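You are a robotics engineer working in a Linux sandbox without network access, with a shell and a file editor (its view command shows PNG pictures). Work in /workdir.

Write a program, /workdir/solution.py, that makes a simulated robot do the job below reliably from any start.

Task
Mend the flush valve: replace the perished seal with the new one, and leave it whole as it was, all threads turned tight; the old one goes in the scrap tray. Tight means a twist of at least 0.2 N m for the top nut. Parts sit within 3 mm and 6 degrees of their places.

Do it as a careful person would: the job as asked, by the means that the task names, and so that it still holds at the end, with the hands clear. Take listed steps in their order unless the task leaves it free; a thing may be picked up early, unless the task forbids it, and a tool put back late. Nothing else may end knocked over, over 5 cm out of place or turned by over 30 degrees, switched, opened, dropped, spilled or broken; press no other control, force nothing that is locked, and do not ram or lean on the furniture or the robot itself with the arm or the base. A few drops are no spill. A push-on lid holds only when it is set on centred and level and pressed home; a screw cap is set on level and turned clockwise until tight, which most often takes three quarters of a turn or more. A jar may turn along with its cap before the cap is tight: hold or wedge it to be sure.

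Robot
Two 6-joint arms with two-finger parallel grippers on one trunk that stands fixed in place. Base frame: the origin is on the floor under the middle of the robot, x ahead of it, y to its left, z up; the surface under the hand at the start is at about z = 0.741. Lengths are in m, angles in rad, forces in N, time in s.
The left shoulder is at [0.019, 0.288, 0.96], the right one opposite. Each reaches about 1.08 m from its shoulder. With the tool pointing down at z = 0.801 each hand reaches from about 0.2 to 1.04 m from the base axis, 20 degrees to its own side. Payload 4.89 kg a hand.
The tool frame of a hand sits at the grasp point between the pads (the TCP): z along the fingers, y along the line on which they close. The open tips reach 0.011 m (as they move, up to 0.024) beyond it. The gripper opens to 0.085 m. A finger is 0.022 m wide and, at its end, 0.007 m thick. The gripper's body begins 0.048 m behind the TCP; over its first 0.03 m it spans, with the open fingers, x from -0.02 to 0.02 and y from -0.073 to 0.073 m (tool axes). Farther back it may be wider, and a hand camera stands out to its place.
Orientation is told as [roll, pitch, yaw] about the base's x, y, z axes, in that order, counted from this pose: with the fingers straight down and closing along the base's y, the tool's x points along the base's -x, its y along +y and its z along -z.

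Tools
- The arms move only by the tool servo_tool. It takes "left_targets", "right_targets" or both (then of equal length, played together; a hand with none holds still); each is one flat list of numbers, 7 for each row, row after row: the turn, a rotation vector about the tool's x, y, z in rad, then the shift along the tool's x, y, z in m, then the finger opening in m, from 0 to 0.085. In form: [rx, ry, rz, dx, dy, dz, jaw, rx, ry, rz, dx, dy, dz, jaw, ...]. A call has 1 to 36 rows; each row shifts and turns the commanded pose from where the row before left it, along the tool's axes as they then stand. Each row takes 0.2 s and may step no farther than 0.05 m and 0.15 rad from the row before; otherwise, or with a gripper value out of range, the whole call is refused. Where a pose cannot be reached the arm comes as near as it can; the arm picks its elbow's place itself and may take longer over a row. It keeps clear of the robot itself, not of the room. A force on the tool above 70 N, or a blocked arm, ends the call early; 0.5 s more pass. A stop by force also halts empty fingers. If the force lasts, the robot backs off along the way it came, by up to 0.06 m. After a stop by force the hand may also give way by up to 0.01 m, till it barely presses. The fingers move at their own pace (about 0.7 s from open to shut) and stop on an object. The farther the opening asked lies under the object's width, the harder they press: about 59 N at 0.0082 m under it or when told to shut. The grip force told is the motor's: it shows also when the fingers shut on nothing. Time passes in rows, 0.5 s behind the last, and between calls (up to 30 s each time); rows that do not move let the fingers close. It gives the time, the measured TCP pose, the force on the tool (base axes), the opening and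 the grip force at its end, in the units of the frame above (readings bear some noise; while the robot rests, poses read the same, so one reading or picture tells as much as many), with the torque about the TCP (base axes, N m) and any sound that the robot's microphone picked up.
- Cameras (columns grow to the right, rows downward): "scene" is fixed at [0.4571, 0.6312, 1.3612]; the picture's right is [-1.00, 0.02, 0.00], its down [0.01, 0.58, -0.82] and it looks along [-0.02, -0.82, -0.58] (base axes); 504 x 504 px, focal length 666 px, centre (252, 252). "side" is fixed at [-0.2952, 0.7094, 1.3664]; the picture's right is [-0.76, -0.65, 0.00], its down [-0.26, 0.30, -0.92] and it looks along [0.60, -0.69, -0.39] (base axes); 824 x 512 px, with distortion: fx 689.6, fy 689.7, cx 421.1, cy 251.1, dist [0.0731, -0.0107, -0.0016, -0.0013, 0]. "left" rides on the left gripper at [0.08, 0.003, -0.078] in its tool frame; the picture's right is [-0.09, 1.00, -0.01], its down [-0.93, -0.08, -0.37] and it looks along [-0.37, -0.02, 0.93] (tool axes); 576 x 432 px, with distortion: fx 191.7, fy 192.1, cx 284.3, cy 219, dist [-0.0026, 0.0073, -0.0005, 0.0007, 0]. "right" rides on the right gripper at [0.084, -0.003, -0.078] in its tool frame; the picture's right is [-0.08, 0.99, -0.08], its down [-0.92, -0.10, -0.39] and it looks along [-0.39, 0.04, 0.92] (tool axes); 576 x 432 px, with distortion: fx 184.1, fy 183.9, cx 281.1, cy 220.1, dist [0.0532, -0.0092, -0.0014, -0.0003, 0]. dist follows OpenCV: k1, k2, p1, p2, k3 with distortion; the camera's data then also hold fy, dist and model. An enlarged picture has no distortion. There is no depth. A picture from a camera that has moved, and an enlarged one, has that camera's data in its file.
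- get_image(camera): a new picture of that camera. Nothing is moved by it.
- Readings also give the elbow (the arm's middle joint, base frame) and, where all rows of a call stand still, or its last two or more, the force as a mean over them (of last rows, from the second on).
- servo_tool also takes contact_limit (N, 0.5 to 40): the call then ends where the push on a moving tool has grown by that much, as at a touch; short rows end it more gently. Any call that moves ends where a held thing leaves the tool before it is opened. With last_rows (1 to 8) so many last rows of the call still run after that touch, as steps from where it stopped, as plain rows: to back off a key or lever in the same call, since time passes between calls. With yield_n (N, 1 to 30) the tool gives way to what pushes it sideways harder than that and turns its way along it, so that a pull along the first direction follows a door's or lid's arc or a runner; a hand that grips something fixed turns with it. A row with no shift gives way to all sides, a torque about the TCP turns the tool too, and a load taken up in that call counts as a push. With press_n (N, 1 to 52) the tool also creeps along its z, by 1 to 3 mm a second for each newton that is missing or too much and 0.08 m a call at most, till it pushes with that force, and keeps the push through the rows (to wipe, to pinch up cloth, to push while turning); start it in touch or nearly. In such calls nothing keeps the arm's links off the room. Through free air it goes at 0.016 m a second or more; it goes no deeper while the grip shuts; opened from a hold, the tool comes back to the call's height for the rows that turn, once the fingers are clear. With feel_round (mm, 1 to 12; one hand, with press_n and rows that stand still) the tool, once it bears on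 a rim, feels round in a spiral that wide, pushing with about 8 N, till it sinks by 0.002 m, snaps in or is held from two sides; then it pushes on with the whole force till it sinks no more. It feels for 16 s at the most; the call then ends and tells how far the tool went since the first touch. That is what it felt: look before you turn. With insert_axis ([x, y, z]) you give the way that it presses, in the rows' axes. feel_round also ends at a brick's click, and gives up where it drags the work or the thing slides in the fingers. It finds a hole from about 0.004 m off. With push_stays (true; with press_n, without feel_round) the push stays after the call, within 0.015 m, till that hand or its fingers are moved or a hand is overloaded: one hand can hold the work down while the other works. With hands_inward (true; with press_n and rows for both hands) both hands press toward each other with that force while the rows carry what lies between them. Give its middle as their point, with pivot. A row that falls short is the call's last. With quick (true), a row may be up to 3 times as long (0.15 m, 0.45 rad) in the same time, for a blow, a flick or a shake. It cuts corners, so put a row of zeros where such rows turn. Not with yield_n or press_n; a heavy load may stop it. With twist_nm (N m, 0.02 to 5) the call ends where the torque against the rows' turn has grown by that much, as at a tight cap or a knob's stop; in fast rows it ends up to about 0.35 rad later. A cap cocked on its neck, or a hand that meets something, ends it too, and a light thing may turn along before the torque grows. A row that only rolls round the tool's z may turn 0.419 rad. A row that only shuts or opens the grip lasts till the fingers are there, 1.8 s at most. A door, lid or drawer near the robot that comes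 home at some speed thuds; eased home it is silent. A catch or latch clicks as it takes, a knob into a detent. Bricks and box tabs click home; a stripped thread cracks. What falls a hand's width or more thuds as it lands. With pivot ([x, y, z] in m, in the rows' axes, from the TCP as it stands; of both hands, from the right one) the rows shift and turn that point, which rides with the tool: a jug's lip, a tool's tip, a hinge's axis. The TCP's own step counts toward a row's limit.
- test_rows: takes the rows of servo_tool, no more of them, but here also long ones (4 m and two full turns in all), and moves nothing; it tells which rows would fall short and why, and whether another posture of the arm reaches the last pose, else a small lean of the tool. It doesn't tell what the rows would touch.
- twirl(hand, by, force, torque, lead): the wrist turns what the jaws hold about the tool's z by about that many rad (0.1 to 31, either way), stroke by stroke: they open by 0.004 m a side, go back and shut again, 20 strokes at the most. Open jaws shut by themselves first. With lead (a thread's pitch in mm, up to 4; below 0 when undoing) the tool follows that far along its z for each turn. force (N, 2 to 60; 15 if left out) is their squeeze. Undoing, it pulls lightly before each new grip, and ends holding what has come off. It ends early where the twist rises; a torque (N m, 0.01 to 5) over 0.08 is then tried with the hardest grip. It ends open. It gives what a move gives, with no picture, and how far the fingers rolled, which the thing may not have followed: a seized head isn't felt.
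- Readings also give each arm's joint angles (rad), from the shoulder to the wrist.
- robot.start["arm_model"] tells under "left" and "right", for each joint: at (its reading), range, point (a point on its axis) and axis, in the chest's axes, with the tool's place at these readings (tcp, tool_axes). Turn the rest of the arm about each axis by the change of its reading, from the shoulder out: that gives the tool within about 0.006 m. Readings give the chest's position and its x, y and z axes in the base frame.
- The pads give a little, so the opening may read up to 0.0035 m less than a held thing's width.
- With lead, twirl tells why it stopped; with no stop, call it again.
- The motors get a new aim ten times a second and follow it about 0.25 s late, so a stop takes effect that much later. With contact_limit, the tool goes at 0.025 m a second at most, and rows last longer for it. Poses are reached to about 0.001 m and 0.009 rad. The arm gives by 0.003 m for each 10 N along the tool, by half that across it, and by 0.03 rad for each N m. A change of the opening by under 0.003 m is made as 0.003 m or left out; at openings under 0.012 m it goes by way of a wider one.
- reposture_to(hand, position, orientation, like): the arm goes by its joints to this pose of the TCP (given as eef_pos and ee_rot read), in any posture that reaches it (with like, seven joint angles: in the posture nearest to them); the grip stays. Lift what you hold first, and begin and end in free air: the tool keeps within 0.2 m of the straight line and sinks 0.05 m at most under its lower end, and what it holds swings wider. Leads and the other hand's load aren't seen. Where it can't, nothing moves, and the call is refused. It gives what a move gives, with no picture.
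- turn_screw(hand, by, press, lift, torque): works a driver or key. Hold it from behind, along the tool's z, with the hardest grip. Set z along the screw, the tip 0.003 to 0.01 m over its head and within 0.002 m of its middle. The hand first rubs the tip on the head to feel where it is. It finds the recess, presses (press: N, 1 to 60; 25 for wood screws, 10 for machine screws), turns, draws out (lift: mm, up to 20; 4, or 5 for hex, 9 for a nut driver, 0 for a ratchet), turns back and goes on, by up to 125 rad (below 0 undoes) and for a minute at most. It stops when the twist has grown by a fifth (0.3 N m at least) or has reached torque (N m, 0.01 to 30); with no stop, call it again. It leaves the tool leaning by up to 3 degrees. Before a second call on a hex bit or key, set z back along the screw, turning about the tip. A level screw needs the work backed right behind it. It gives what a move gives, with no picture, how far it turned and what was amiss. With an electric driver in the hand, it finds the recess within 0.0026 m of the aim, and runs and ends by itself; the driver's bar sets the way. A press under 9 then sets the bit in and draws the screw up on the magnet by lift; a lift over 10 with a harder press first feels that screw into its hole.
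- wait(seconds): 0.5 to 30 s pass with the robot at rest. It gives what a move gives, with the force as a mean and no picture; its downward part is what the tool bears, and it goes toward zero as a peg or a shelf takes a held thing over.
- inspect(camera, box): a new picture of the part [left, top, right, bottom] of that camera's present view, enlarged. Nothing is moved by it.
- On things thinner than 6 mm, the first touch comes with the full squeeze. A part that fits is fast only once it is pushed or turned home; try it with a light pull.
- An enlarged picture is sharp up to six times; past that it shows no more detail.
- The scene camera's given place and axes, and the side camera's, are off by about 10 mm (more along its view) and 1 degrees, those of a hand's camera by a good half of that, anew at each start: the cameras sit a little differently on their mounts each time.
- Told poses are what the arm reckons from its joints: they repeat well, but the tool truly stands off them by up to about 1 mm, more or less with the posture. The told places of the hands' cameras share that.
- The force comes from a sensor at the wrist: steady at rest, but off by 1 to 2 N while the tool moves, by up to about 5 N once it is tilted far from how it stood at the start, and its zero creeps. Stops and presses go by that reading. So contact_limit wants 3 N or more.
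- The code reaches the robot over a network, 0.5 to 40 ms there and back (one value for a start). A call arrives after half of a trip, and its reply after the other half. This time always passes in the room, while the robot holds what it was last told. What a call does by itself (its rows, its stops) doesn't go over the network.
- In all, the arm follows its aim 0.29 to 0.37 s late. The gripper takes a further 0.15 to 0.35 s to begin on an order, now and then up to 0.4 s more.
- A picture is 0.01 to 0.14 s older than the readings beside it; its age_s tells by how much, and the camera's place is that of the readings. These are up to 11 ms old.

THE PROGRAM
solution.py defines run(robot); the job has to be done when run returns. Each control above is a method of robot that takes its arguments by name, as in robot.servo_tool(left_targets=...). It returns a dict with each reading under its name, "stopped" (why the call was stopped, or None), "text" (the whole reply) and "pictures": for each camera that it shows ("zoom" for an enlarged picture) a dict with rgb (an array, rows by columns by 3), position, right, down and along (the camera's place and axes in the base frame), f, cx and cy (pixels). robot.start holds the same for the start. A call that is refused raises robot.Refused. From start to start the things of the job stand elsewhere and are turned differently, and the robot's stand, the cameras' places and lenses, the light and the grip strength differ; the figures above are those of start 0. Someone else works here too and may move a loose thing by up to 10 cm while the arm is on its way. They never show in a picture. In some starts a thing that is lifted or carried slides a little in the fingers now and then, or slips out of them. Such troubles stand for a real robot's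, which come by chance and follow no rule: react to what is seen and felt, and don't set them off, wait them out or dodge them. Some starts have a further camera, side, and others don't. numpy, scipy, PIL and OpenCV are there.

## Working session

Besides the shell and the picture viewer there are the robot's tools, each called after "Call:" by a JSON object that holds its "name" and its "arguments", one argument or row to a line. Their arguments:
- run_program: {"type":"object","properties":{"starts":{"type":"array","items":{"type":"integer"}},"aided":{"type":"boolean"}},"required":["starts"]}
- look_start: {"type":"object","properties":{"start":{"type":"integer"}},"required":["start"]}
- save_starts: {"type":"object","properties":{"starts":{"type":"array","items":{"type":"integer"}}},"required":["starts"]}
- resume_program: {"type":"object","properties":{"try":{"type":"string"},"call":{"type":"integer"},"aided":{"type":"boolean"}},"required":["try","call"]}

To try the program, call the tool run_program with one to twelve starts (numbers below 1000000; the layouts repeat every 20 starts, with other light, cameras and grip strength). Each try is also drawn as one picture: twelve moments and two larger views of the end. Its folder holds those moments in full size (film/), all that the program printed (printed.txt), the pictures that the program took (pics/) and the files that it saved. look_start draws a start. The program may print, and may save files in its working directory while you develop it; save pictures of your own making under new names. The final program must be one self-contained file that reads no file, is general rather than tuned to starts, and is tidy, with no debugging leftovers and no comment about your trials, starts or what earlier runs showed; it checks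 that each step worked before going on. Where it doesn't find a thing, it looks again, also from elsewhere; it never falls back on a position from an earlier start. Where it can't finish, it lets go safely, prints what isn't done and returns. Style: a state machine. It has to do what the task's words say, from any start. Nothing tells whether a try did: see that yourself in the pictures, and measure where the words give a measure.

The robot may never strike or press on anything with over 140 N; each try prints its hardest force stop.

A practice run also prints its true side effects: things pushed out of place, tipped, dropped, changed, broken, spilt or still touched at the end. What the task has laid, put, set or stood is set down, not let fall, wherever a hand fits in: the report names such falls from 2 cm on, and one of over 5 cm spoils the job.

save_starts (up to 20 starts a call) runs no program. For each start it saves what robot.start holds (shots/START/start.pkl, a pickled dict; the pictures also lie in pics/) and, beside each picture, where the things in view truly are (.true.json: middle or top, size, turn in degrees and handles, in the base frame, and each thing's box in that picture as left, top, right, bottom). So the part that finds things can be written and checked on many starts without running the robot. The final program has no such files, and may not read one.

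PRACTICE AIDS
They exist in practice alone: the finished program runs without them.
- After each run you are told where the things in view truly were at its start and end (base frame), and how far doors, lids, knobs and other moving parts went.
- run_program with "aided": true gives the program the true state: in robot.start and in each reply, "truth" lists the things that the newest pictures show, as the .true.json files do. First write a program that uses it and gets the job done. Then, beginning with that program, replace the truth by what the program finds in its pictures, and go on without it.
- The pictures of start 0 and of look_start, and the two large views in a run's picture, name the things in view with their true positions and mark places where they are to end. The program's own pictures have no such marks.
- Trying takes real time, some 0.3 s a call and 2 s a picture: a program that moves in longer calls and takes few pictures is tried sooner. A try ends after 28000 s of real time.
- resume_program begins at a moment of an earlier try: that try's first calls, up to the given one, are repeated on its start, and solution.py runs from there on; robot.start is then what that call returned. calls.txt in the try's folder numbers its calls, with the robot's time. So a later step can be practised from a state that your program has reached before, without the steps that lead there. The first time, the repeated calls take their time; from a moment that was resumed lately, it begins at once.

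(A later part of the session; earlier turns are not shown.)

Call:
{"name": "run_program", "arguments": {
  "starts": [8001,8104,8206,8307,8410,8511,8614,8719,8812,8900,9009,9113]
}}

```text
start 8001: the program ran to its end; ended at 624 s after 429 calls; force stops 0; side effects: none; picture: runs/033_start8001/film.png
truly, at the start (base frame, m): new seal middle [0.866, 0.204, 0.769], turned -85.0 degrees; lift tube middle [0.824, -0.005, 0.815], turned -89.0 degrees; valve float middle [0.824, -0.005, 0.8], turned -89.0 degrees; valve housing middle [0.824, -0.005, 0.816], turned -89.0 degrees; top nut middle [0.824, -0.005, 0.878], turned -89.0 degrees; perished seal middle [0.824, -0.005, 0.779], turned -89.0 degrees; scrap top [0.865, -0.2, 0.758], turned 33.0 degrees
truly, at the end (base frame, m): new seal middle [0.825, -0.005, 0.779], turned -108.0 degrees; lift tube middle [0.825, -0.005, 0.815], turned -89.0 degrees; valve float middle [0.825, -0.004, 0.8], turned -89.0 degrees; valve housing middle [0.825, -0.005, 0.816], turned -90.0 degrees; top nut middle [0.825, -0.005, 0.878], turned 158.0 degrees; perished seal middle [0.865, -0.203, 0.761], turned -125.0 degrees; scrap top [0.865, -0.2, 0.758], turned 32.0 degrees; scrap tray middle [0.865, -0.2, 0.766], turned 32.0 degrees; flush valve base middle [0.825, -0.005, 0.817], turned -90.0 degrees; yellow t-shirt middle [0.995, 0.433, 0.77], its own corners (two of the hem, then the upper outer ends) [[0.932, 0.45, 0.744], [0.962, 0.363, 0.744], [0.993, 0.337, 0.743], [0.949, 0.514, 0.743]], the middle of its top edge [1.095, 0.415, 0.744], 20% lying open; valve board middle [0.786, -0.006, 0.754], turned -89.0 degrees; fire extinguisher middle [1.018, -0.558, 0.907], turned -179.0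 degrees
The valve is mended and the old seal is in the scrap tray.

start 8104: the program ran to its end; ended at 576 s after 399 calls; force stops 0; side effects: none; picture: runs/033_start8104/film.png
truly, at the start (base frame, m): new seal middle [0.509, 0.206, 0.758], turned -109.0 degrees; lift tube middle [0.494, -0.009, 0.805], turned -81.0 degrees; valve float middle [0.494, -0.009, 0.79], turned -81.0 degrees; valve housing middle [0.494, -0.009, 0.806], turned -81.0 degrees; top nut middle [0.494, -0.009, 0.872], turned 143.0 degrees; perished seal middle [0.494, -0.009, 0.768], turned -81.0 degrees; scrap top [0.54, -0.206, 0.747], turned -145.0 degrees; scrap tray middle [0.54, -0.206, 0.756], turned -145.0 degrees; fire extinguisher middle [0.763, -0.527, 0.897], turned -171.0 degrees; valve leaflet middle [0.777, 0.033, 0.863], turned -96.0 degrees; flush valve base middle [0.494, -0.009, 0.807], turned -81.0 degrees; valve board middle [0.455, -0.016, 0.743], turned -81.0 degrees
truly, at the end (base frame, m): new seal middle [0.494, -0.01, 0.768], turned -108.0 degrees; lift tube middle [0.494, -0.01, 0.805], turned -81.0 degrees; valve float middle [0.494, -0.009, 0.79], turned -81.0 degrees; valve housing middle [0.494, -0.009, 0.806], turned -81.0 degrees; top nut middle [0.494, -0.009, 0.87], turned 94.0 degrees; perished seal middle [0.542, -0.204, 0.75], turned -114.0 degrees; scrap top [0.54, -0.206, 0.747], turned -145.0 degrees; scrap tray middle [0.54, -0.206, 0.756], turned -145.0 degrees; flush valve base middle [0.494, -0.009, 0.807], turned -82.0 degrees; yellow t-shirt middle [0.6, 0.449, 0.758], its own corners (two of the hem, then the upper outer ends) [[0.535, 0.456, 0.732], [0.578, 0.375, 0.732], [0.612, 0.353, 0.731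], [0.544, 0.523, 0.731]], the middle of its top edge [0.702, 0.445, 0.732], 20% lying open; valve board middle [0.455, -0.016, 0.743], turned -81.0 degrees; fire extinguisher middle [0.763, -0.527, 0.897], turned -171.0 degrees
The valve is mended and the old seal is in the scrap tray.

start 8206: the program ran to its end; ended at 600 s after 429 calls; force stops 0; side effects: none; picture: runs/033_start8206/film.png
truly, at the start (base frame, m): new seal middle [0.656, 0.143, 0.773], turned -99.0 degrees; lift tube middle [0.567, -0.042, 0.817], turned -104.0 degrees; valve float middle [0.567, -0.042, 0.803], turned -104.0 degrees; valve housing middle [0.567, -0.042, 0.818], turned -104.0 degrees; top nut middle [0.567, -0.042, 0.88], turned 67.0 degrees; perished seal middle [0.567, -0.042, 0.782], turned -104.0 degrees; scrap top [0.544, -0.238, 0.763], turned 14.0 degrees; scrap tray middle [0.544, -0.238, 0.771], turned 14.0 degrees; flush valve base middle [0.567, -0.042, 0.819], turned -104.0 degrees; fire extinguisher middle [0.607, -0.623, 0.914], turned 166.0 degrees; valve board middle [0.531, -0.033, 0.758], turned -104.0 degrees; valve leaflet middle [0.82, -0.028, 0.879], turned -105.0 degrees
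truly, at the end (base frame, m): new seal middle [0.568, -0.042, 0.782], turned -100.0 degrees; lift tube middle [0.567, -0.042, 0.817], turned -107.0 degrees; valve float middle [0.567, -0.041, 0.803], turned -106.0 degrees; valve housing middle [0.568, -0.042, 0.818], turned -109.0 degrees; top nut middle [0.568, -0.042, 0.879], turned 8.0 degrees; perished seal middle [0.544, -0.239, 0.766], turned -138.0 degrees; scrap top [0.544, -0.238, 0.763], turned 14.0 degrees; scrap tray middle [0.544, -0.238, 0.771], turned 14.0 degrees; yellow t-shirt middle [0.851, 0.334, 0.774], its own corners (two of the hem, then the upper outer ends) [[0.794, 0.367, 0.748], [0.8, 0.275, 0.748], [0.823, 0.242, 0.748], [0.828, 0.425, 0.748]], the middle of its top edge [0.942, 0.289, 0.748], 20% lying open; flush valve base middle [0.568, -0.042, 0.819], turned -105.0 degrees; valve board middle [0.531, -0.033, 0.758], turned -104.0 degrees; fire extinguisher middle [0.607, -0.623, 0.914], turned 166.0 degrees; valve leaflet middle [0.82, -0.028, 0.879], turned -105.0 degrees
The valve is mended and the old seal is in the scrap tray.

start 8307: the program ran to its end; ended at 693 s after 490 calls; force stops 0; side effects: none; picture: runs/033_start8307/film.png
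truly, at the start (base frame, m): new seal middle [0.699, 0.208, 0.761], turned 83.0 degrees; lift tube middle [0.632, 0.003, 0.807], turned -97.0 degrees; valve float middle [0.632, 0.003, 0.792], turned -97.0 degrees; valve housing middle [0.632, 0.003, 0.808], turned -97.0 degrees; top nut middle [0.632, 0.003, 0.872], turned -97.0 degrees; perished seal middle [0.632, 0.003, 0.77], turned -97.0 degrees; scrap top [0.641, -0.213, 0.75], turned -64.0 degrees; scrap tray middle [0.641, -0.213, 0.759], turned -64.0 degrees; flush valve base middle [0.632, 0.003, 0.809], turned -97.0 degrees; valve board middle [0.592, 0.008, 0.745], turned -97.0 degrees; fire extinguisher middle [0.744, -0.566, 0.901], turned 173.0 degrees; yellow t-shirt middle [0.863, 0.413, 0.761], its own corners (two of the hem, then the upper outer ends) [[0.802, 0.438, 0.734], [0.82, 0.348, 0.734], [0.847, 0.318, 0.734], [0.829, 0.5, 0.734]], the middle of its top edge [0.959, 0.38, 0.734], 20% lying open
truly, at the end (base frame, m): new seal middle [0.632, 0.003, 0.77], turned 82.0 degrees; lift tube middle [0.632, 0.003, 0.807], turned -90.0 degrees; valve float middle [0.632, 0.003, 0.792], turned -105.0 degrees; valve housing middle [0.631, 0.004, 0.808], turned -97.0 degrees; top nut middle [0.632, 0.003, 0.872], turned -68.0 degrees; perished seal middle [0.642, -0.215, 0.753], turned -139.0 degrees; scrap top [0.641, -0.213, 0.75], turned -64.0 degrees; scrap tray middle [0.641, -0.213, 0.759], turned -64.0 degrees; yellow t-shirt middle [0.863, 0.413, 0.761], its own corners (two of the hem, then the upper outer ends) [[0.802, 0.438, 0.734], [0.82, 0.348, 0.734], [0.847, 0.318, 0.734], [0.829, 0.5, 0.734]], the middle of its top edge [0.959, 0.38, 0.734], 20% lying open; flush valve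 base middle [0.632, 0.003, 0.809], turned -98.0 degrees; valve board middle [0.592, 0.008, 0.745], turned -97.0 degrees; fire extinguisher middle [0.744, -0.566, 0.901], turned 173.0 degrees
The valve is mended and the old seal is in the scrap tray.

start 8410: the program ran to its end; ended at 614 s after 434 calls; force stops 0; side effects: none; picture: runs/033_start8410/film.png
truly, at the start (base frame, m): new seal middle [0.687, 0.181, 0.761], turned -55.0 degrees; lift tube middle [0.749, -0.007, 0.805], turned -60.0 degrees; valve float middle [0.749, -0.007, 0.791], turned -60.0 degrees; valve housing middle [0.749, -0.007, 0.806], turned -60.0 degrees; top nut middle [0.749, -0.007, 0.868], turned 71.0 degrees; perished seal middle [0.749, -0.007, 0.77], turned -60.0 degrees; scrap top [0.863, -0.171, 0.751], turned 124.0 degrees; yellow t-shirt middle [0.687, 0.46, 0.763], its own corners (two of the hem, then the upper outer ends) [[0.624, 0.444, 0.736], [0.693, 0.383, 0.736], [0.732, 0.375, 0.736], [0.608, 0.509, 0.736]], the middle of its top edge [0.784, 0.493, 0.736], 20% lying open; valve board middle [0.717, -0.026, 0.746], turned -60.0 degrees; flush valve base middle [0.749, -0.007, 0.807], turned -60.0 degrees
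truly, at the end (base frame, m): new seal middle [0.749, -0.007, 0.77], turned -32.0 degrees; lift tube middle [0.75, -0.007, 0.805], turned -62.0 degrees; valve float middle [0.751, -0.007, 0.791], turned -57.0 degrees; valve housing middle [0.749, -0.007, 0.806], turned -60.0 degrees; top nut middle [0.749, -0.007, 0.866], turned -5.0 degrees; perished seal middle [0.846, -0.169, 0.754], turned 21.0 degrees; scrap top [0.864, -0.171, 0.751], turned 124.0 degrees; scrap tray middle [0.864, -0.171, 0.76], turned 124.0 degrees; yellow t-shirt middle [0.687, 0.46, 0.763], its own corners (two of the hem, then the upper outer ends) [[0.624, 0.444, 0.736], [0.693, 0.383, 0.736], [0.732, 0.375, 0.736], [0.608, 0.509, 0.736]], the middle of its top edge [0.784, 0.493, 0.736], 20% lying open; flush valve base middle [0.749, -0.007, 0.807], turned -61.0 degrees; valve board middle [0.717, -0.026, 0.746], turned -60.0 degrees; fire extinguisher middle [1.187, -0.395, 0.9], turned -150.0 degrees
Setback while trying to put the old seal in the scrap tray: the right hand was stopped: stopped in row 11 (right hand): the held thing left the tool; the commanded pose is now the measured one
The valve is mended and the old seal is in the scrap tray.

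start 8511: the program ran to its end; ended at 622 s after 423 calls; force stops 0; side effects: none; picture: runs/033_start8511/film.png
truly, at the start (base frame, m): new seal middle [0.549, 0.123, 0.771], turned -90.0 degrees; lift tube middle [0.481, -0.076, 0.818], turned -96.0 degrees; valve float middle [0.481, -0.076, 0.803], turned -96.0 degrees; valve housing middle [0.481, -0.076, 0.818], turned -96.0 degrees; top nut middle [0.481, -0.076, 0.883], turned 172.0 degrees; perished seal middle [0.481, -0.076, 0.781], turned -96.0 degrees; scrap top [0.479, -0.291, 0.761], turned 103.0 degrees; scrap tray middle [0.479, -0.291, 0.769], turned 103.0 degrees; flush valve base middle [0.481, -0.076, 0.82], turned -96.0 degrees; valve leaflet middle [0.795, -0.136, 0.877], turned -94.0 degrees; valve board middle [0.442, -0.072, 0.756], turned -96.0 degrees; yellow t-shirt middle [0.709, 0.335, 0.772], its own corners (two of the hem, then the upper outer ends) [[0.648, 0.36, 0.746], [0.667, 0.27, 0.746], [0.694, 0.24, 0.745], [0.674, 0.422, 0.745]], the middle of its top edge [0.806, 0.303, 0.746], 20% lying open; fire extinguisher middle [0.599, -0.646, 0.912], turned 174.0 degrees
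truly, at the end (base frame, m): new seal middle [0.481, -0.076, 0.781], turned -89.0 degrees; lift tube middle [0.482, -0.076, 0.818], turned -96.0 degrees; valve float middle [0.482, -0.075, 0.803], turned -96.0 degrees; valve housing middle [0.481, -0.077, 0.818], turned -95.0 degrees; top nut middle [0.482, -0.076, 0.881], turned 130.0 degrees; perished seal middle [0.481, -0.291, 0.764], turned -116.0 degrees; scrap top [0.479, -0.29, 0.761], turned 103.0 degrees; scrap tray middle [0.479, -0.29, 0.769], turned 103.0 degrees; yellow t-shirt middle [0.709, 0.335, 0.772], its own corners (two of the hem, then the upper outer ends) [[0.648, 0.36, 0.746], [0.667, 0.27, 0.746], [0.694, 0.24, 0.745], [0.674, 0.422, 0.745]], the middle of its top edge [0.806, 0.303, 0.746], 20% lying open; flush valve base middle [0.482, -0.076, 0.82], turned -97.0 degrees; valve board middle [0.442, -0.072, 0.756], turned -96.0 degrees; fire extinguisher middle [0.599, -0.646, 0.912], turned 174.0 degrees
The valve is mended and the old seal is in the scrap tray.

start 8614: the program ran to its end; ended at 584 s after 427 calls; force stops 0; side effects: none; picture: runs/033_start8614/film.png
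truly, at the start (base frame, m): new seal middle [0.633, 0.173, 0.771], turned 72.0 degrees; lift tube middle [0.558, -0.006, 0.814], turned -101.0 degrees; valve float middle [0.558, -0.006, 0.8], turned -101.0 degrees; valve housing middle [0.558, -0.006, 0.815], turned -101.0 degrees; top nut middle [0.558, -0.006, 0.875], turned 156.0 degrees; perished seal middle [0.558, -0.006, 0.78], turned -101.0 degrees; scrap top [0.546, -0.196, 0.761], turned -141.0 degrees; scrap tray middle [0.546, -0.196, 0.769], turned -141.0 degrees; flush valve base middle [0.558, -0.006, 0.816], turned -101.0 degrees; valve board middle [0.522, 0.001, 0.756], turned -101.0 degrees; valve leaflet middle [0.861, -0.119, 0.878], turned -105.0 degrees; fire extinguisher middle [0.629, -0.584, 0.913], turned 169.0 degrees
truly, at the end (base frame, m): new seal middle [0.559, -0.007, 0.78], turned 71.0 degrees; lift tube middle [0.559, -0.007, 0.814], turned -98.0 degrees; valve float middle [0.558, -0.007, 0.8], turned -101.0 degrees; valve housing middle [0.558, -0.007, 0.815], turned -105.0 degrees; top nut middle [0.559, -0.006, 0.874], turned 21.0 degrees; perished seal middle [0.547, -0.195, 0.764], turned -133.0 degrees; scrap top [0.547, -0.196, 0.761], turned -142.0 degrees; scrap tray middle [0.547, -0.196, 0.769], turned -142.0 degrees; yellow t-shirt middle [0.823, 0.383, 0.773], its own corners (two of the hem, then the upper outer ends) [[0.765, 0.413, 0.747], [0.776, 0.322, 0.747], [0.8, 0.29, 0.746], [0.796, 0.473, 0.746]], the middle of its top edge [0.917, 0.343, 0.747], 20% lying open; flush valve base middle [0.559, -0.006, 0.816], turned -102.0 degrees; valve board middle [0.522, 0.001, 0.756], turned -101.0 degrees; fire extinguisher middle [0.629, -0.584, 0.913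], turned 169.0 degrees
The valve is mended and the old seal is in the scrap tray.

start 8719: the program ran to its end; ended at 645 s after 460 calls; force stops 0; side effects: none; picture: runs/033_start8719/film.png
truly, at the start (base frame, m): new seal middle [0.54, 0.146, 0.76], turned 71.0 degrees; lift tube middle [0.482, -0.06, 0.807], turned -93.0 degrees; valve float middle [0.482, -0.06, 0.792], turned -93.0 degrees; valve housing middle [0.482, -0.06, 0.808], turned -93.0 degrees; top nut middle [0.482, -0.06, 0.872], turned -93.0 degrees; perished seal middle [0.482, -0.06, 0.77], turned -93.0 degrees; scrap top [0.511, -0.266, 0.749], turned -15.0 degrees; scrap tray middle [0.511, -0.266, 0.758], turned -15.0 degrees; fire extinguisher middle [0.633, -0.624, 0.898], turned 177.0 degrees; flush valve base middle [0.482, -0.06, 0.809], turned -93.0 degrees; valve board middle [0.442, -0.058, 0.745], turned -93.0 degrees; valve leaflet middle [0.789, -0.075, 0.865], turned -89.0 degrees; yellow t-shirt middle [0.683, 0.365, 0.76], its own corners (two of the hem, then the upper outer ends) [[0.621, 0.386, 0.734], [0.645, 0.298, 0.734], [0.674, 0.269, 0.733], [0.643, 0.449, 0.733]], the middle of its top edge [0.781, 0.339, 0.734], 20% lying open
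truly, at the end (base frame, m): new seal middle [0.482, -0.06, 0.771], turned 70.0 degrees; lift tube middle [0.482, -0.06, 0.807], turned -92.0 degrees; valve float middle [0.482, -0.06, 0.793], turned -92.0 degrees; valve housing middle [0.481, -0.06, 0.808], turned -94.0 degrees; top nut middle [0.482, -0.06, 0.872], turned -120.0 degrees; perished seal middle [0.509, -0.267, 0.752], turned -124.0 degrees; scrap top [0.512, -0.266, 0.749], turned -15.0 degrees; scrap tray middle [0.512, -0.266, 0.758], turned -15.0 degrees; yellow t-shirt middle [0.683, 0.365, 0.76], its own corners (two of the hem, then the upper outer ends) [[0.621, 0.386, 0.734], [0.645, 0.298, 0.734], [0.674, 0.269, 0.733], [0.643, 0.449, 0.733]], the middle of its top edge [0.781, 0.339, 0.734], 20% lying open; flush valve base middle [0.482, -0.06, 0.809], turned -94.0 degrees; valve board middle [0.442, -0.058, 0.745], turned -93.0 degrees; fire extinguisher middle [0.633, -0.624, 0.898], turned 177.0 degrees
Setback while trying to set the nut aside: the left hand was stopped: stopped in row 16 (left hand): the held thing left the tool; the commanded pose is now the measured one
Setback while trying to set the nut aside: the left hand was stopped: stopped in row 7 (left hand): the held thing left the tool; the commanded pose is now the measured one
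The valve is mended and the old seal is in the scrap tray.

start 8812: the program ran to its end; ended at 583 s after 421 calls; force stops 0; side effects: none; picture: runs/033_start8812/film.png
truly, at the start (base frame, m): new seal middle [0.914, 0.219, 0.759], turned 81.0 degrees; lift tube middle [0.849, 0.028, 0.802], turned -98.0 degrees; valve housing middle [0.849, 0.028, 0.803], turned -98.0 degrees; top nut middle [0.849, 0.028, 0.864], turned -11.0 degrees; perished seal middle [0.849, 0.028, 0.768], turned -98.0 degrees; scrap top [0.841, -0.172, 0.748], turned 110.0 degrees
truly, at the end (base frame, m): new seal middle [0.849, 0.027, 0.768], turned 57.0 degrees; lift tube middle [0.849, 0.027, 0.802], turned -97.0 degrees; valve housing middle [0.849, 0.027, 0.803], turned -100.0 degrees; top nut middle [0.849, 0.027, 0.863], turned -40.0 degrees; perished seal middle [0.841, -0.173, 0.751], turned -132.0 degrees; scrap top [0.842, -0.171, 0.748], turned 110.0 degrees; scrap tray middle [0.842, -0.171, 0.756], turned 110.0 degrees; yellow t-shirt middle [1.092, 0.431, 0.76], its own corners (two of the hem, then the upper outer ends) [[1.033, 0.458, 0.734], [1.048, 0.367, 0.734], [1.074, 0.336, 0.733], [1.061, 0.518, 0.733]], the middle of its top edge [1.188, 0.396, 0.734], 20% lying open; flush valve base middle [0.849, 0.027, 0.804], turned -99.0 degrees; fire extinguisher middle [0.949, -0.544, 0.902], turned 172.0 degrees; valve board middle [0.812, 0.033, 0.744], turned -98.0 degrees
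Setback while trying to set the nut aside: the left hand was stopped: stopped in row 18 (left hand): the held thing left the tool; the commanded pose is now the measured one
The valve is mended and the old seal is in the scrap tray.

start 8900: the program ran to its end; ended at 574 s after 409 calls; force stops 0; side effects: none; picture: runs/033_start8900/film.png
truly, at the start (base frame, m): new seal middle [0.483, 0.136, 0.767], turned -55.0 degrees; lift tube middle [0.443, -0.064, 0.811], turned -89.0 degrees; valve float middle [0.443, -0.064, 0.797], turned -89.0 degrees; valve housing middle [0.443, -0.064, 0.812], turned -89.0 degrees; top nut middle [0.443, -0.064, 0.873], turned 70.0 degrees; perished seal middle [0.443, -0.064, 0.776], turned -89.0 degrees; scrap top [0.452, -0.252, 0.757], turned -71.0 degrees; scrap tray middle [0.452, -0.252, 0.766], turned -71.0 degrees; flush valve base middle [0.443, -0.064, 0.813], turned -89.0 degrees; yellow t-shirt middle [0.621, 0.372, 0.769], its own corners (two of the hem, then the upper outer ends) [[0.557, 0.389, 0.743], [0.587, 0.302, 0.743], [0.618, 0.275, 0.742], [0.576, 0.454, 0.742]], the middle of its top edge [0.72, 0.352, 0.743], 20% lying open; valve leaflet middle [0.777, -0.138, 0.874], turned -72.0 degrees; valve board middle [0.405, -0.065, 0.753], turned -89.0 degrees
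truly, at the end (base frame, m): new seal middle [0.443, -0.064, 0.776], turned -53.0 degrees; lift tube middle [0.443, -0.065, 0.811], turned -89.0 degrees; valve float middle [0.444, -0.065, 0.797], turned -89.0 degrees; valve housing middle [0.443, -0.064, 0.812], turned -93.0 degrees; top nut middle [0.443, -0.064, 0.872], turned -110.0 degrees; perished seal middle [0.453, -0.252, 0.76], turned -97.0 degrees; scrap top [0.452, -0.252, 0.757], turned -71.0 degrees; scrap tray middle [0.452, -0.252, 0.766], turned -71.0 degrees; yellow t-shirt middle [0.621, 0.372, 0.769], its own corners (two of the hem, then the upper outer ends) [[0.557, 0.389, 0.743], [0.587, 0.302, 0.743], [0.618, 0.275, 0.742], [0.576, 0.454, 0.742]], the middle of its top edge [0.72, 0.352, 0.743], 20% lying open; flush valve base middle [0.443, -0.064, 0.813], turned -91.0 degrees; valve board middle [0.406, -0.065, 0.753], turned -89.0 degrees; fire extinguisher middle [0.631, -0.616, 0.908], turned -179.0 degrees
The valve is mended and the old seal is in the scrap tray.

start 9009: the program ran to its end; ended at 663 s after 461 calls; force stops 0; side effects: none; picture: runs/033_start9009/film.png
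truly, at the start (base frame, m): new seal middle [0.6, 0.073, 0.771], turned 82.0 degrees; lift tube middle [0.522, -0.121, 0.818], turned -99.0 degrees; valve float middle [0.522, -0.121, 0.803], turned -99.0 degrees; valve housing middle [0.522, -0.121, 0.819], turned -99.0 degrees; top nut middle [0.522, -0.121, 0.882], turned -99.0 degrees; perished seal middle [0.522, -0.121, 0.781], turned -99.0 degrees; scrap top [0.509, -0.349, 0.76], turned 1.0 degrees; flush valve base middle [0.522, -0.121, 0.82], turned -99.0 degrees; valve board middle [0.483, -0.114, 0.756], turned -99.0 degrees; scrap tray middle [0.509, -0.349, 0.769], turned 1.0 degrees; valve leaflet middle [0.758, -0.263, 0.876], turned -105.0 degrees
truly, at the end (base frame, m): new seal middle [0.522, -0.121, 0.781], turned 90.0 degrees; lift tube middle [0.522, -0.121, 0.818], turned -103.0 degrees; valve float middle [0.522, -0.121, 0.803], turned -98.0 degrees; valve housing middle [0.522, -0.121, 0.819], turned -102.0 degrees; top nut middle [0.522, -0.121, 0.882], turned 22.0 degrees; perished seal middle [0.509, -0.35, 0.763], turned -128.0 degrees; scrap top [0.509, -0.349, 0.76], turned 1.0 degrees; scrap tray middle [0.509, -0.349, 0.769], turned 1.0 degrees; yellow t-shirt middle [0.771, 0.278, 0.771], its own corners (two of the hem, then the upper outer ends) [[0.712, 0.306, 0.745], [0.726, 0.215, 0.745], [0.751, 0.183, 0.744], [0.741, 0.366, 0.744]], the middle of its top edge [0.866, 0.241, 0.745], 20% lying open; flush valve base middle [0.522, -0.121, 0.82], turned -101.0 degrees; valve board middle [0.483, -0.114, 0.756], turned -99.0 degrees; fire extinguisher middle [0.607, -0.698, 0.909], turned 171.0 degrees; valve leaflet middle [0.758, -0.263, 0.876], turned -105.0 degrees
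The valve is mended and the old seal is in the scrap tray.

start 9113: the program ran to its end; ended at 576 s after 412 calls; force stops 0; side effects: none; picture: runs/033_start9113/film.png
truly, at the start (base frame, m): new seal middle [0.696, 0.2, 0.76], turned 85.0 degrees; lift tube middle [0.708, -0.006, 0.806], turned -75.0 degrees; valve float middle [0.708, -0.006, 0.791], turned -75.0 degrees; valve housing middle [0.708, -0.006, 0.807], turned -75.0 degrees; top nut middle [0.708, -0.006, 0.87], turned 59.0 degrees; perished seal middle [0.708, -0.006, 0.77], turned -75.0 degrees; scrap top [0.767, -0.198, 0.75], turned -144.0 degrees; scrap tray middle [0.767, -0.198, 0.759], turned -144.0 degrees; flush valve base middle [0.708, -0.006, 0.808], turned -75.0 degrees; valve board middle [0.671, -0.015, 0.745], turned -75.0 degrees; yellow t-shirt middle [0.774, 0.46, 0.761], its own corners (two of the hem, then the upper outer ends) [[0.708, 0.462, 0.735], [0.758, 0.385, 0.735], [0.794, 0.366, 0.734], [0.71, 0.529, 0.734]], the middle of its top edge [0.875, 0.466, 0.735], 20% lying open
truly, at the end (base frame, m): new seal middle [0.709, -0.006, 0.77], turned 71.0 degrees; lift tube middle [0.709, -0.006, 0.806], turned -82.0 degrees; valve float middle [0.71, -0.006, 0.791], turned -82.0 degrees; valve housing middle [0.708, -0.006, 0.806], turned -77.0 degrees; top nut middle [0.708, -0.006, 0.868], turned 76.0 degrees; perished seal middle [0.768, -0.197, 0.753], turned -113.0 degrees; scrap top [0.767, -0.198, 0.75], turned -144.0 degrees; scrap tray middle [0.767, -0.198, 0.759], turned -144.0 degrees; yellow t-shirt middle [0.774, 0.46, 0.761], its own corners (two of the hem, then the upper outer ends) [[0.708, 0.462, 0.735],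 [0.758, 0.385, 0.735], [0.794, 0.366, 0.734], [0.71, 0.529, 0.734]], the middle of its top edge [0.875, 0.466, 0.735], 20% lying open; flush valve base middle [0.708, -0.006, 0.808], turned -76.0 degrees; valve board middle [0.671, -0.015, 0.745], turned -75.0 degrees; fire extinguisher middle [1.024, -0.499, 0.898], turned -165.0 degrees
The valve is mended and the old seal is in the scrap tray.
```

```bash
cd /workdir; ls runs/033_start8410 runs/033_start8410/film; cat runs/033_start8410/printed.txt | cut -c1-250; head -3 runs/033_start8410/calls.txt | cut -c1-300; grep -n -i "left the" runs/033_start8410/calls.txt | cut -c1-300; tail -25 runs/033_start8410/calls.txt | cut -c1-260
```

```text
runs/033_start8410:
calls.txt
film
film.png
pics
printed.txt
solution.py

runs/033_start8410/film:
00_0s.png
01_24s.png
02_61s.png
03_86s.png
04_112s.png
05_140s.png
06_199s.png
07_248s.png
08_311s.png
09_389s.png
10_538s.png
11_614s.png
Setback while trying to put the old seal in the scrap tray: the right hand was stopped: stopped in row 11 (right hand): the held thing left the tool; the commanded pose is now the measured one
The valve is mended and the old seal is in the scrap tray.
1 0.1 s inspect
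2 0.6 s test_rows
3 2.1 s servo_tool
410 576.0 s servo_tool
411 583.8 s servo_tool
412 585.0 s servo_tool
413 588.0 s servo_tool
414 589.0 s servo_tool
415 590.2 s servo_tool
416 595.9 s servo_tool
417 596.9 s servo_tool
418 597.9 s servo_tool
419 598.9 s servo_tool
420 599.9 s servo_tool
421 601.1 s servo_tool
422 602.7 s servo_tool
423 606.3 s servo_tool
424 608.5 s servo_tool
425 608.5 s inspect
426 608.6 s inspect
427 608.6 s test_rows
428 610.4 s servo_tool
429 610.4 s test_rows
430 612.2 s servo_tool
431 612.2 s get_image
432 612.4 s inspect
433 612.5 s test_rows
434 613.9 s servo_tool
```

View /workdir/runs/033_start8410/film.png

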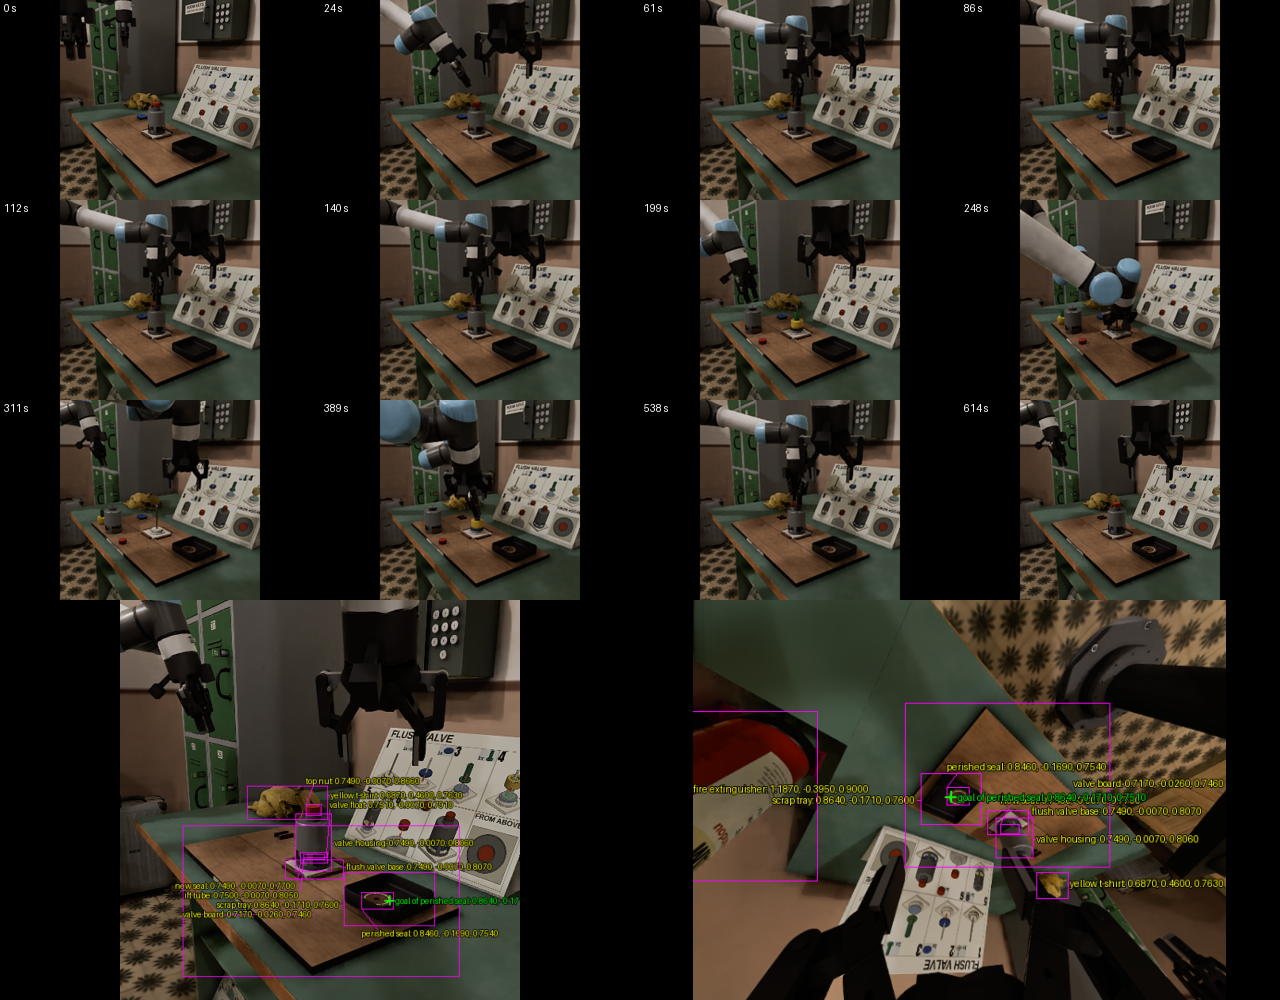

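```bash
cd /workdir; awk '$2>268 && $2<325' runs/033_start8410/calls.txt | grep -v test_rows | tr '\n' ';' | cut -c1-1500; echo; ls runs/033_start8410/pics | grep png | tr '\n' ' ' | cut -c1-2000
```

```text
200 268.9 s servo_tool;201 270.1 s servo_tool;202 271.3 s servo_tool;203 272.5 s servo_tool;204 273.7 s servo_tool;205 275.6 s servo_tool;206 276.6 s servo_tool;207 277.6 s servo_tool;208 280.0 s servo_tool;209 281.0 s servo_tool;210 282.2 s servo_tool;211 283.8 s servo_tool;212 285.0 s servo_tool;213 286.2 s servo_tool;214 287.6 s servo_tool;215 289.0 s servo_tool;216 291.4 s servo_tool;217 292.6 s servo_tool;218 294.2 s servo_tool;219 295.4 s servo_tool;220 296.8 s servo_tool;221 298.0 s servo_tool;222 300.8 s servo_tool;223 300.8 s inspect;225 302.7 s servo_tool;227 305.2 s servo_tool;228 306.6 s servo_tool;229 308.0 s servo_tool;230 309.4 s servo_tool;231 310.2 s servo_tool;232 311.1 s servo_tool;234 312.7 s servo_tool;236 314.7 s servo_tool;237 314.7 s get_image;238 315.1 s inspect;240 316.7 s servo_tool;241 316.7 s get_image;242 316.9 s inspect;244 318.3 s servo_tool;246 321.6 s servo_tool;247 321.6 s inspect;248 322.6 s servo_tool;

000_left.png 000_right.png 000_scene.png 000_side.png 001_zoom.png 006_right.png 007_zoom.png 011_zoom.png 014_zoom.png 018_zoom.png 022_zoom.png 028_left.png 029_zoom.png 032_zoom.png 035_zoom.png 039_zoom.png 043_zoom.png 049_right.png 052_left.png 055_left.png 056_zoom.png 060_zoom.png 064_zoom.png 146_zoom.png 152_zoom.png 157_zoom.png 161_zoom.png 165_zoom.png 173_zoom.png 179_zoom.png 182_zoom.png 186_zoom.png 194_zoom.png 200_zoom.png 208_zoom.png 212_zoom.png 258_zoom.png 273_right.png 274_zoom.png 277_right.png 278_zoom.png 283_zoom.png 286_zoom.png 292_zoom.png 293_zoom.png 312_zoom.png 313_zoom.png 318_zoom.png 323_zoom.png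 330_zoom.png 331_zoom.png 339_zoom.png 340_zoom.png 345_zoom.png 348_zoom.png 356_zoom.png 357_zoom.png 365_zoom.png 366_zoom.png 371_zoom.png 376_zoom.png 384_zoom.png 385_zoom.png 405_zoom.png 406_zoom.png 410_zoom.png 415_zoom.png 419_zoom.png 473_zoom.png 474_zoom.png 479_right.png 480_zoom.png 
```

```bash
cd /workdir; python - <<'E'
from PIL import Image
import glob
ims=[Image.open('runs/033_start8410/pics/%s.png'%n).convert('RGB') for n in ('273_right','274_zoom','480_zoom')]
W=Image.new('RGB',(1260,330+2*300),'black')
for k,i in enumerate(ims):
    i.thumbnail((420,330)); W.paste(i,(420*k,0))
for k,r in enumerate(sorted(glob.glob('runs/033_*'))):
    f=sorted(glob.glob(r+'/film/*.png'))[-1]
    i=Image.open(f).convert('RGB'); w,h=i.size
    i=i.crop((int(w*.22),int(h*.2),int(w*.78),h)).resize((210,300)); W.paste(i,(210*(k%6),330+300*(k//6)))
W.save('dev/pics/final_033.png')
E
cmp solution.py runs/033_start8410/solution.py && echo same
```

```text
sameTraceback (most recent call last):
  File "<stdin>", line 11, in <module>
    fp = builtins.open(filename, "w+b")
FileNotFoundError: [Errno 2] No such file or directory: 'dev/pics/final_033.png'
```

View /workdir/dev/pics/final_033.png

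```text
The path /workdir/dev/pics/final_033.png does not exist. Please provide a valid path.
```

```bash
cd /workdir; mkdir -p pics; python - <<'E'
from PIL import Image
import glob
ims=[Image.open('runs/033_start8410/pics/%s.png'%n).convert('RGB') for n in ('273_right','274_zoom','480_zoom')]
W=Image.new('RGB',(1260,330+2*300),'black')
for k,i in enumerate(ims):
    i.thumbnail((420,330)); W.paste(i,(420*k,0))
for k,r in enumerate(sorted(glob.glob('runs/033_*'))):
    f=sorted(glob.glob(r+'/film/*.png'))[-1]
    i=Image.open(f).convert('RGB'); w,h=i.size
    i=i.crop((int(w*.22),int(h*.2),int(w*.78),h)).resize((210,300)); W.paste(i,(210*(k%6),330+300*(k//6)))
W.save('pics/final_033.png')
E
```

```text
(no output)
```

View /workdir/pics/final_033.png

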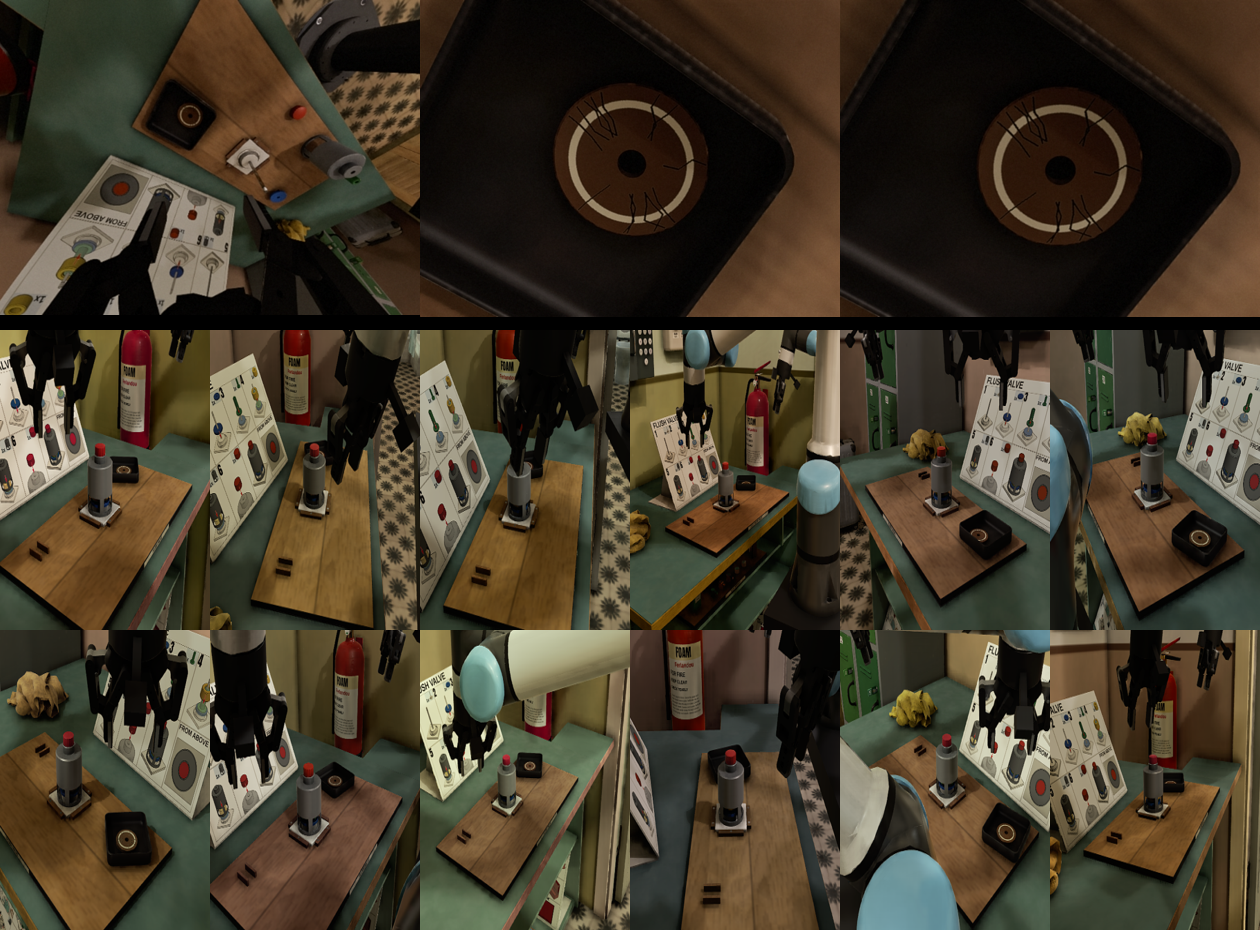

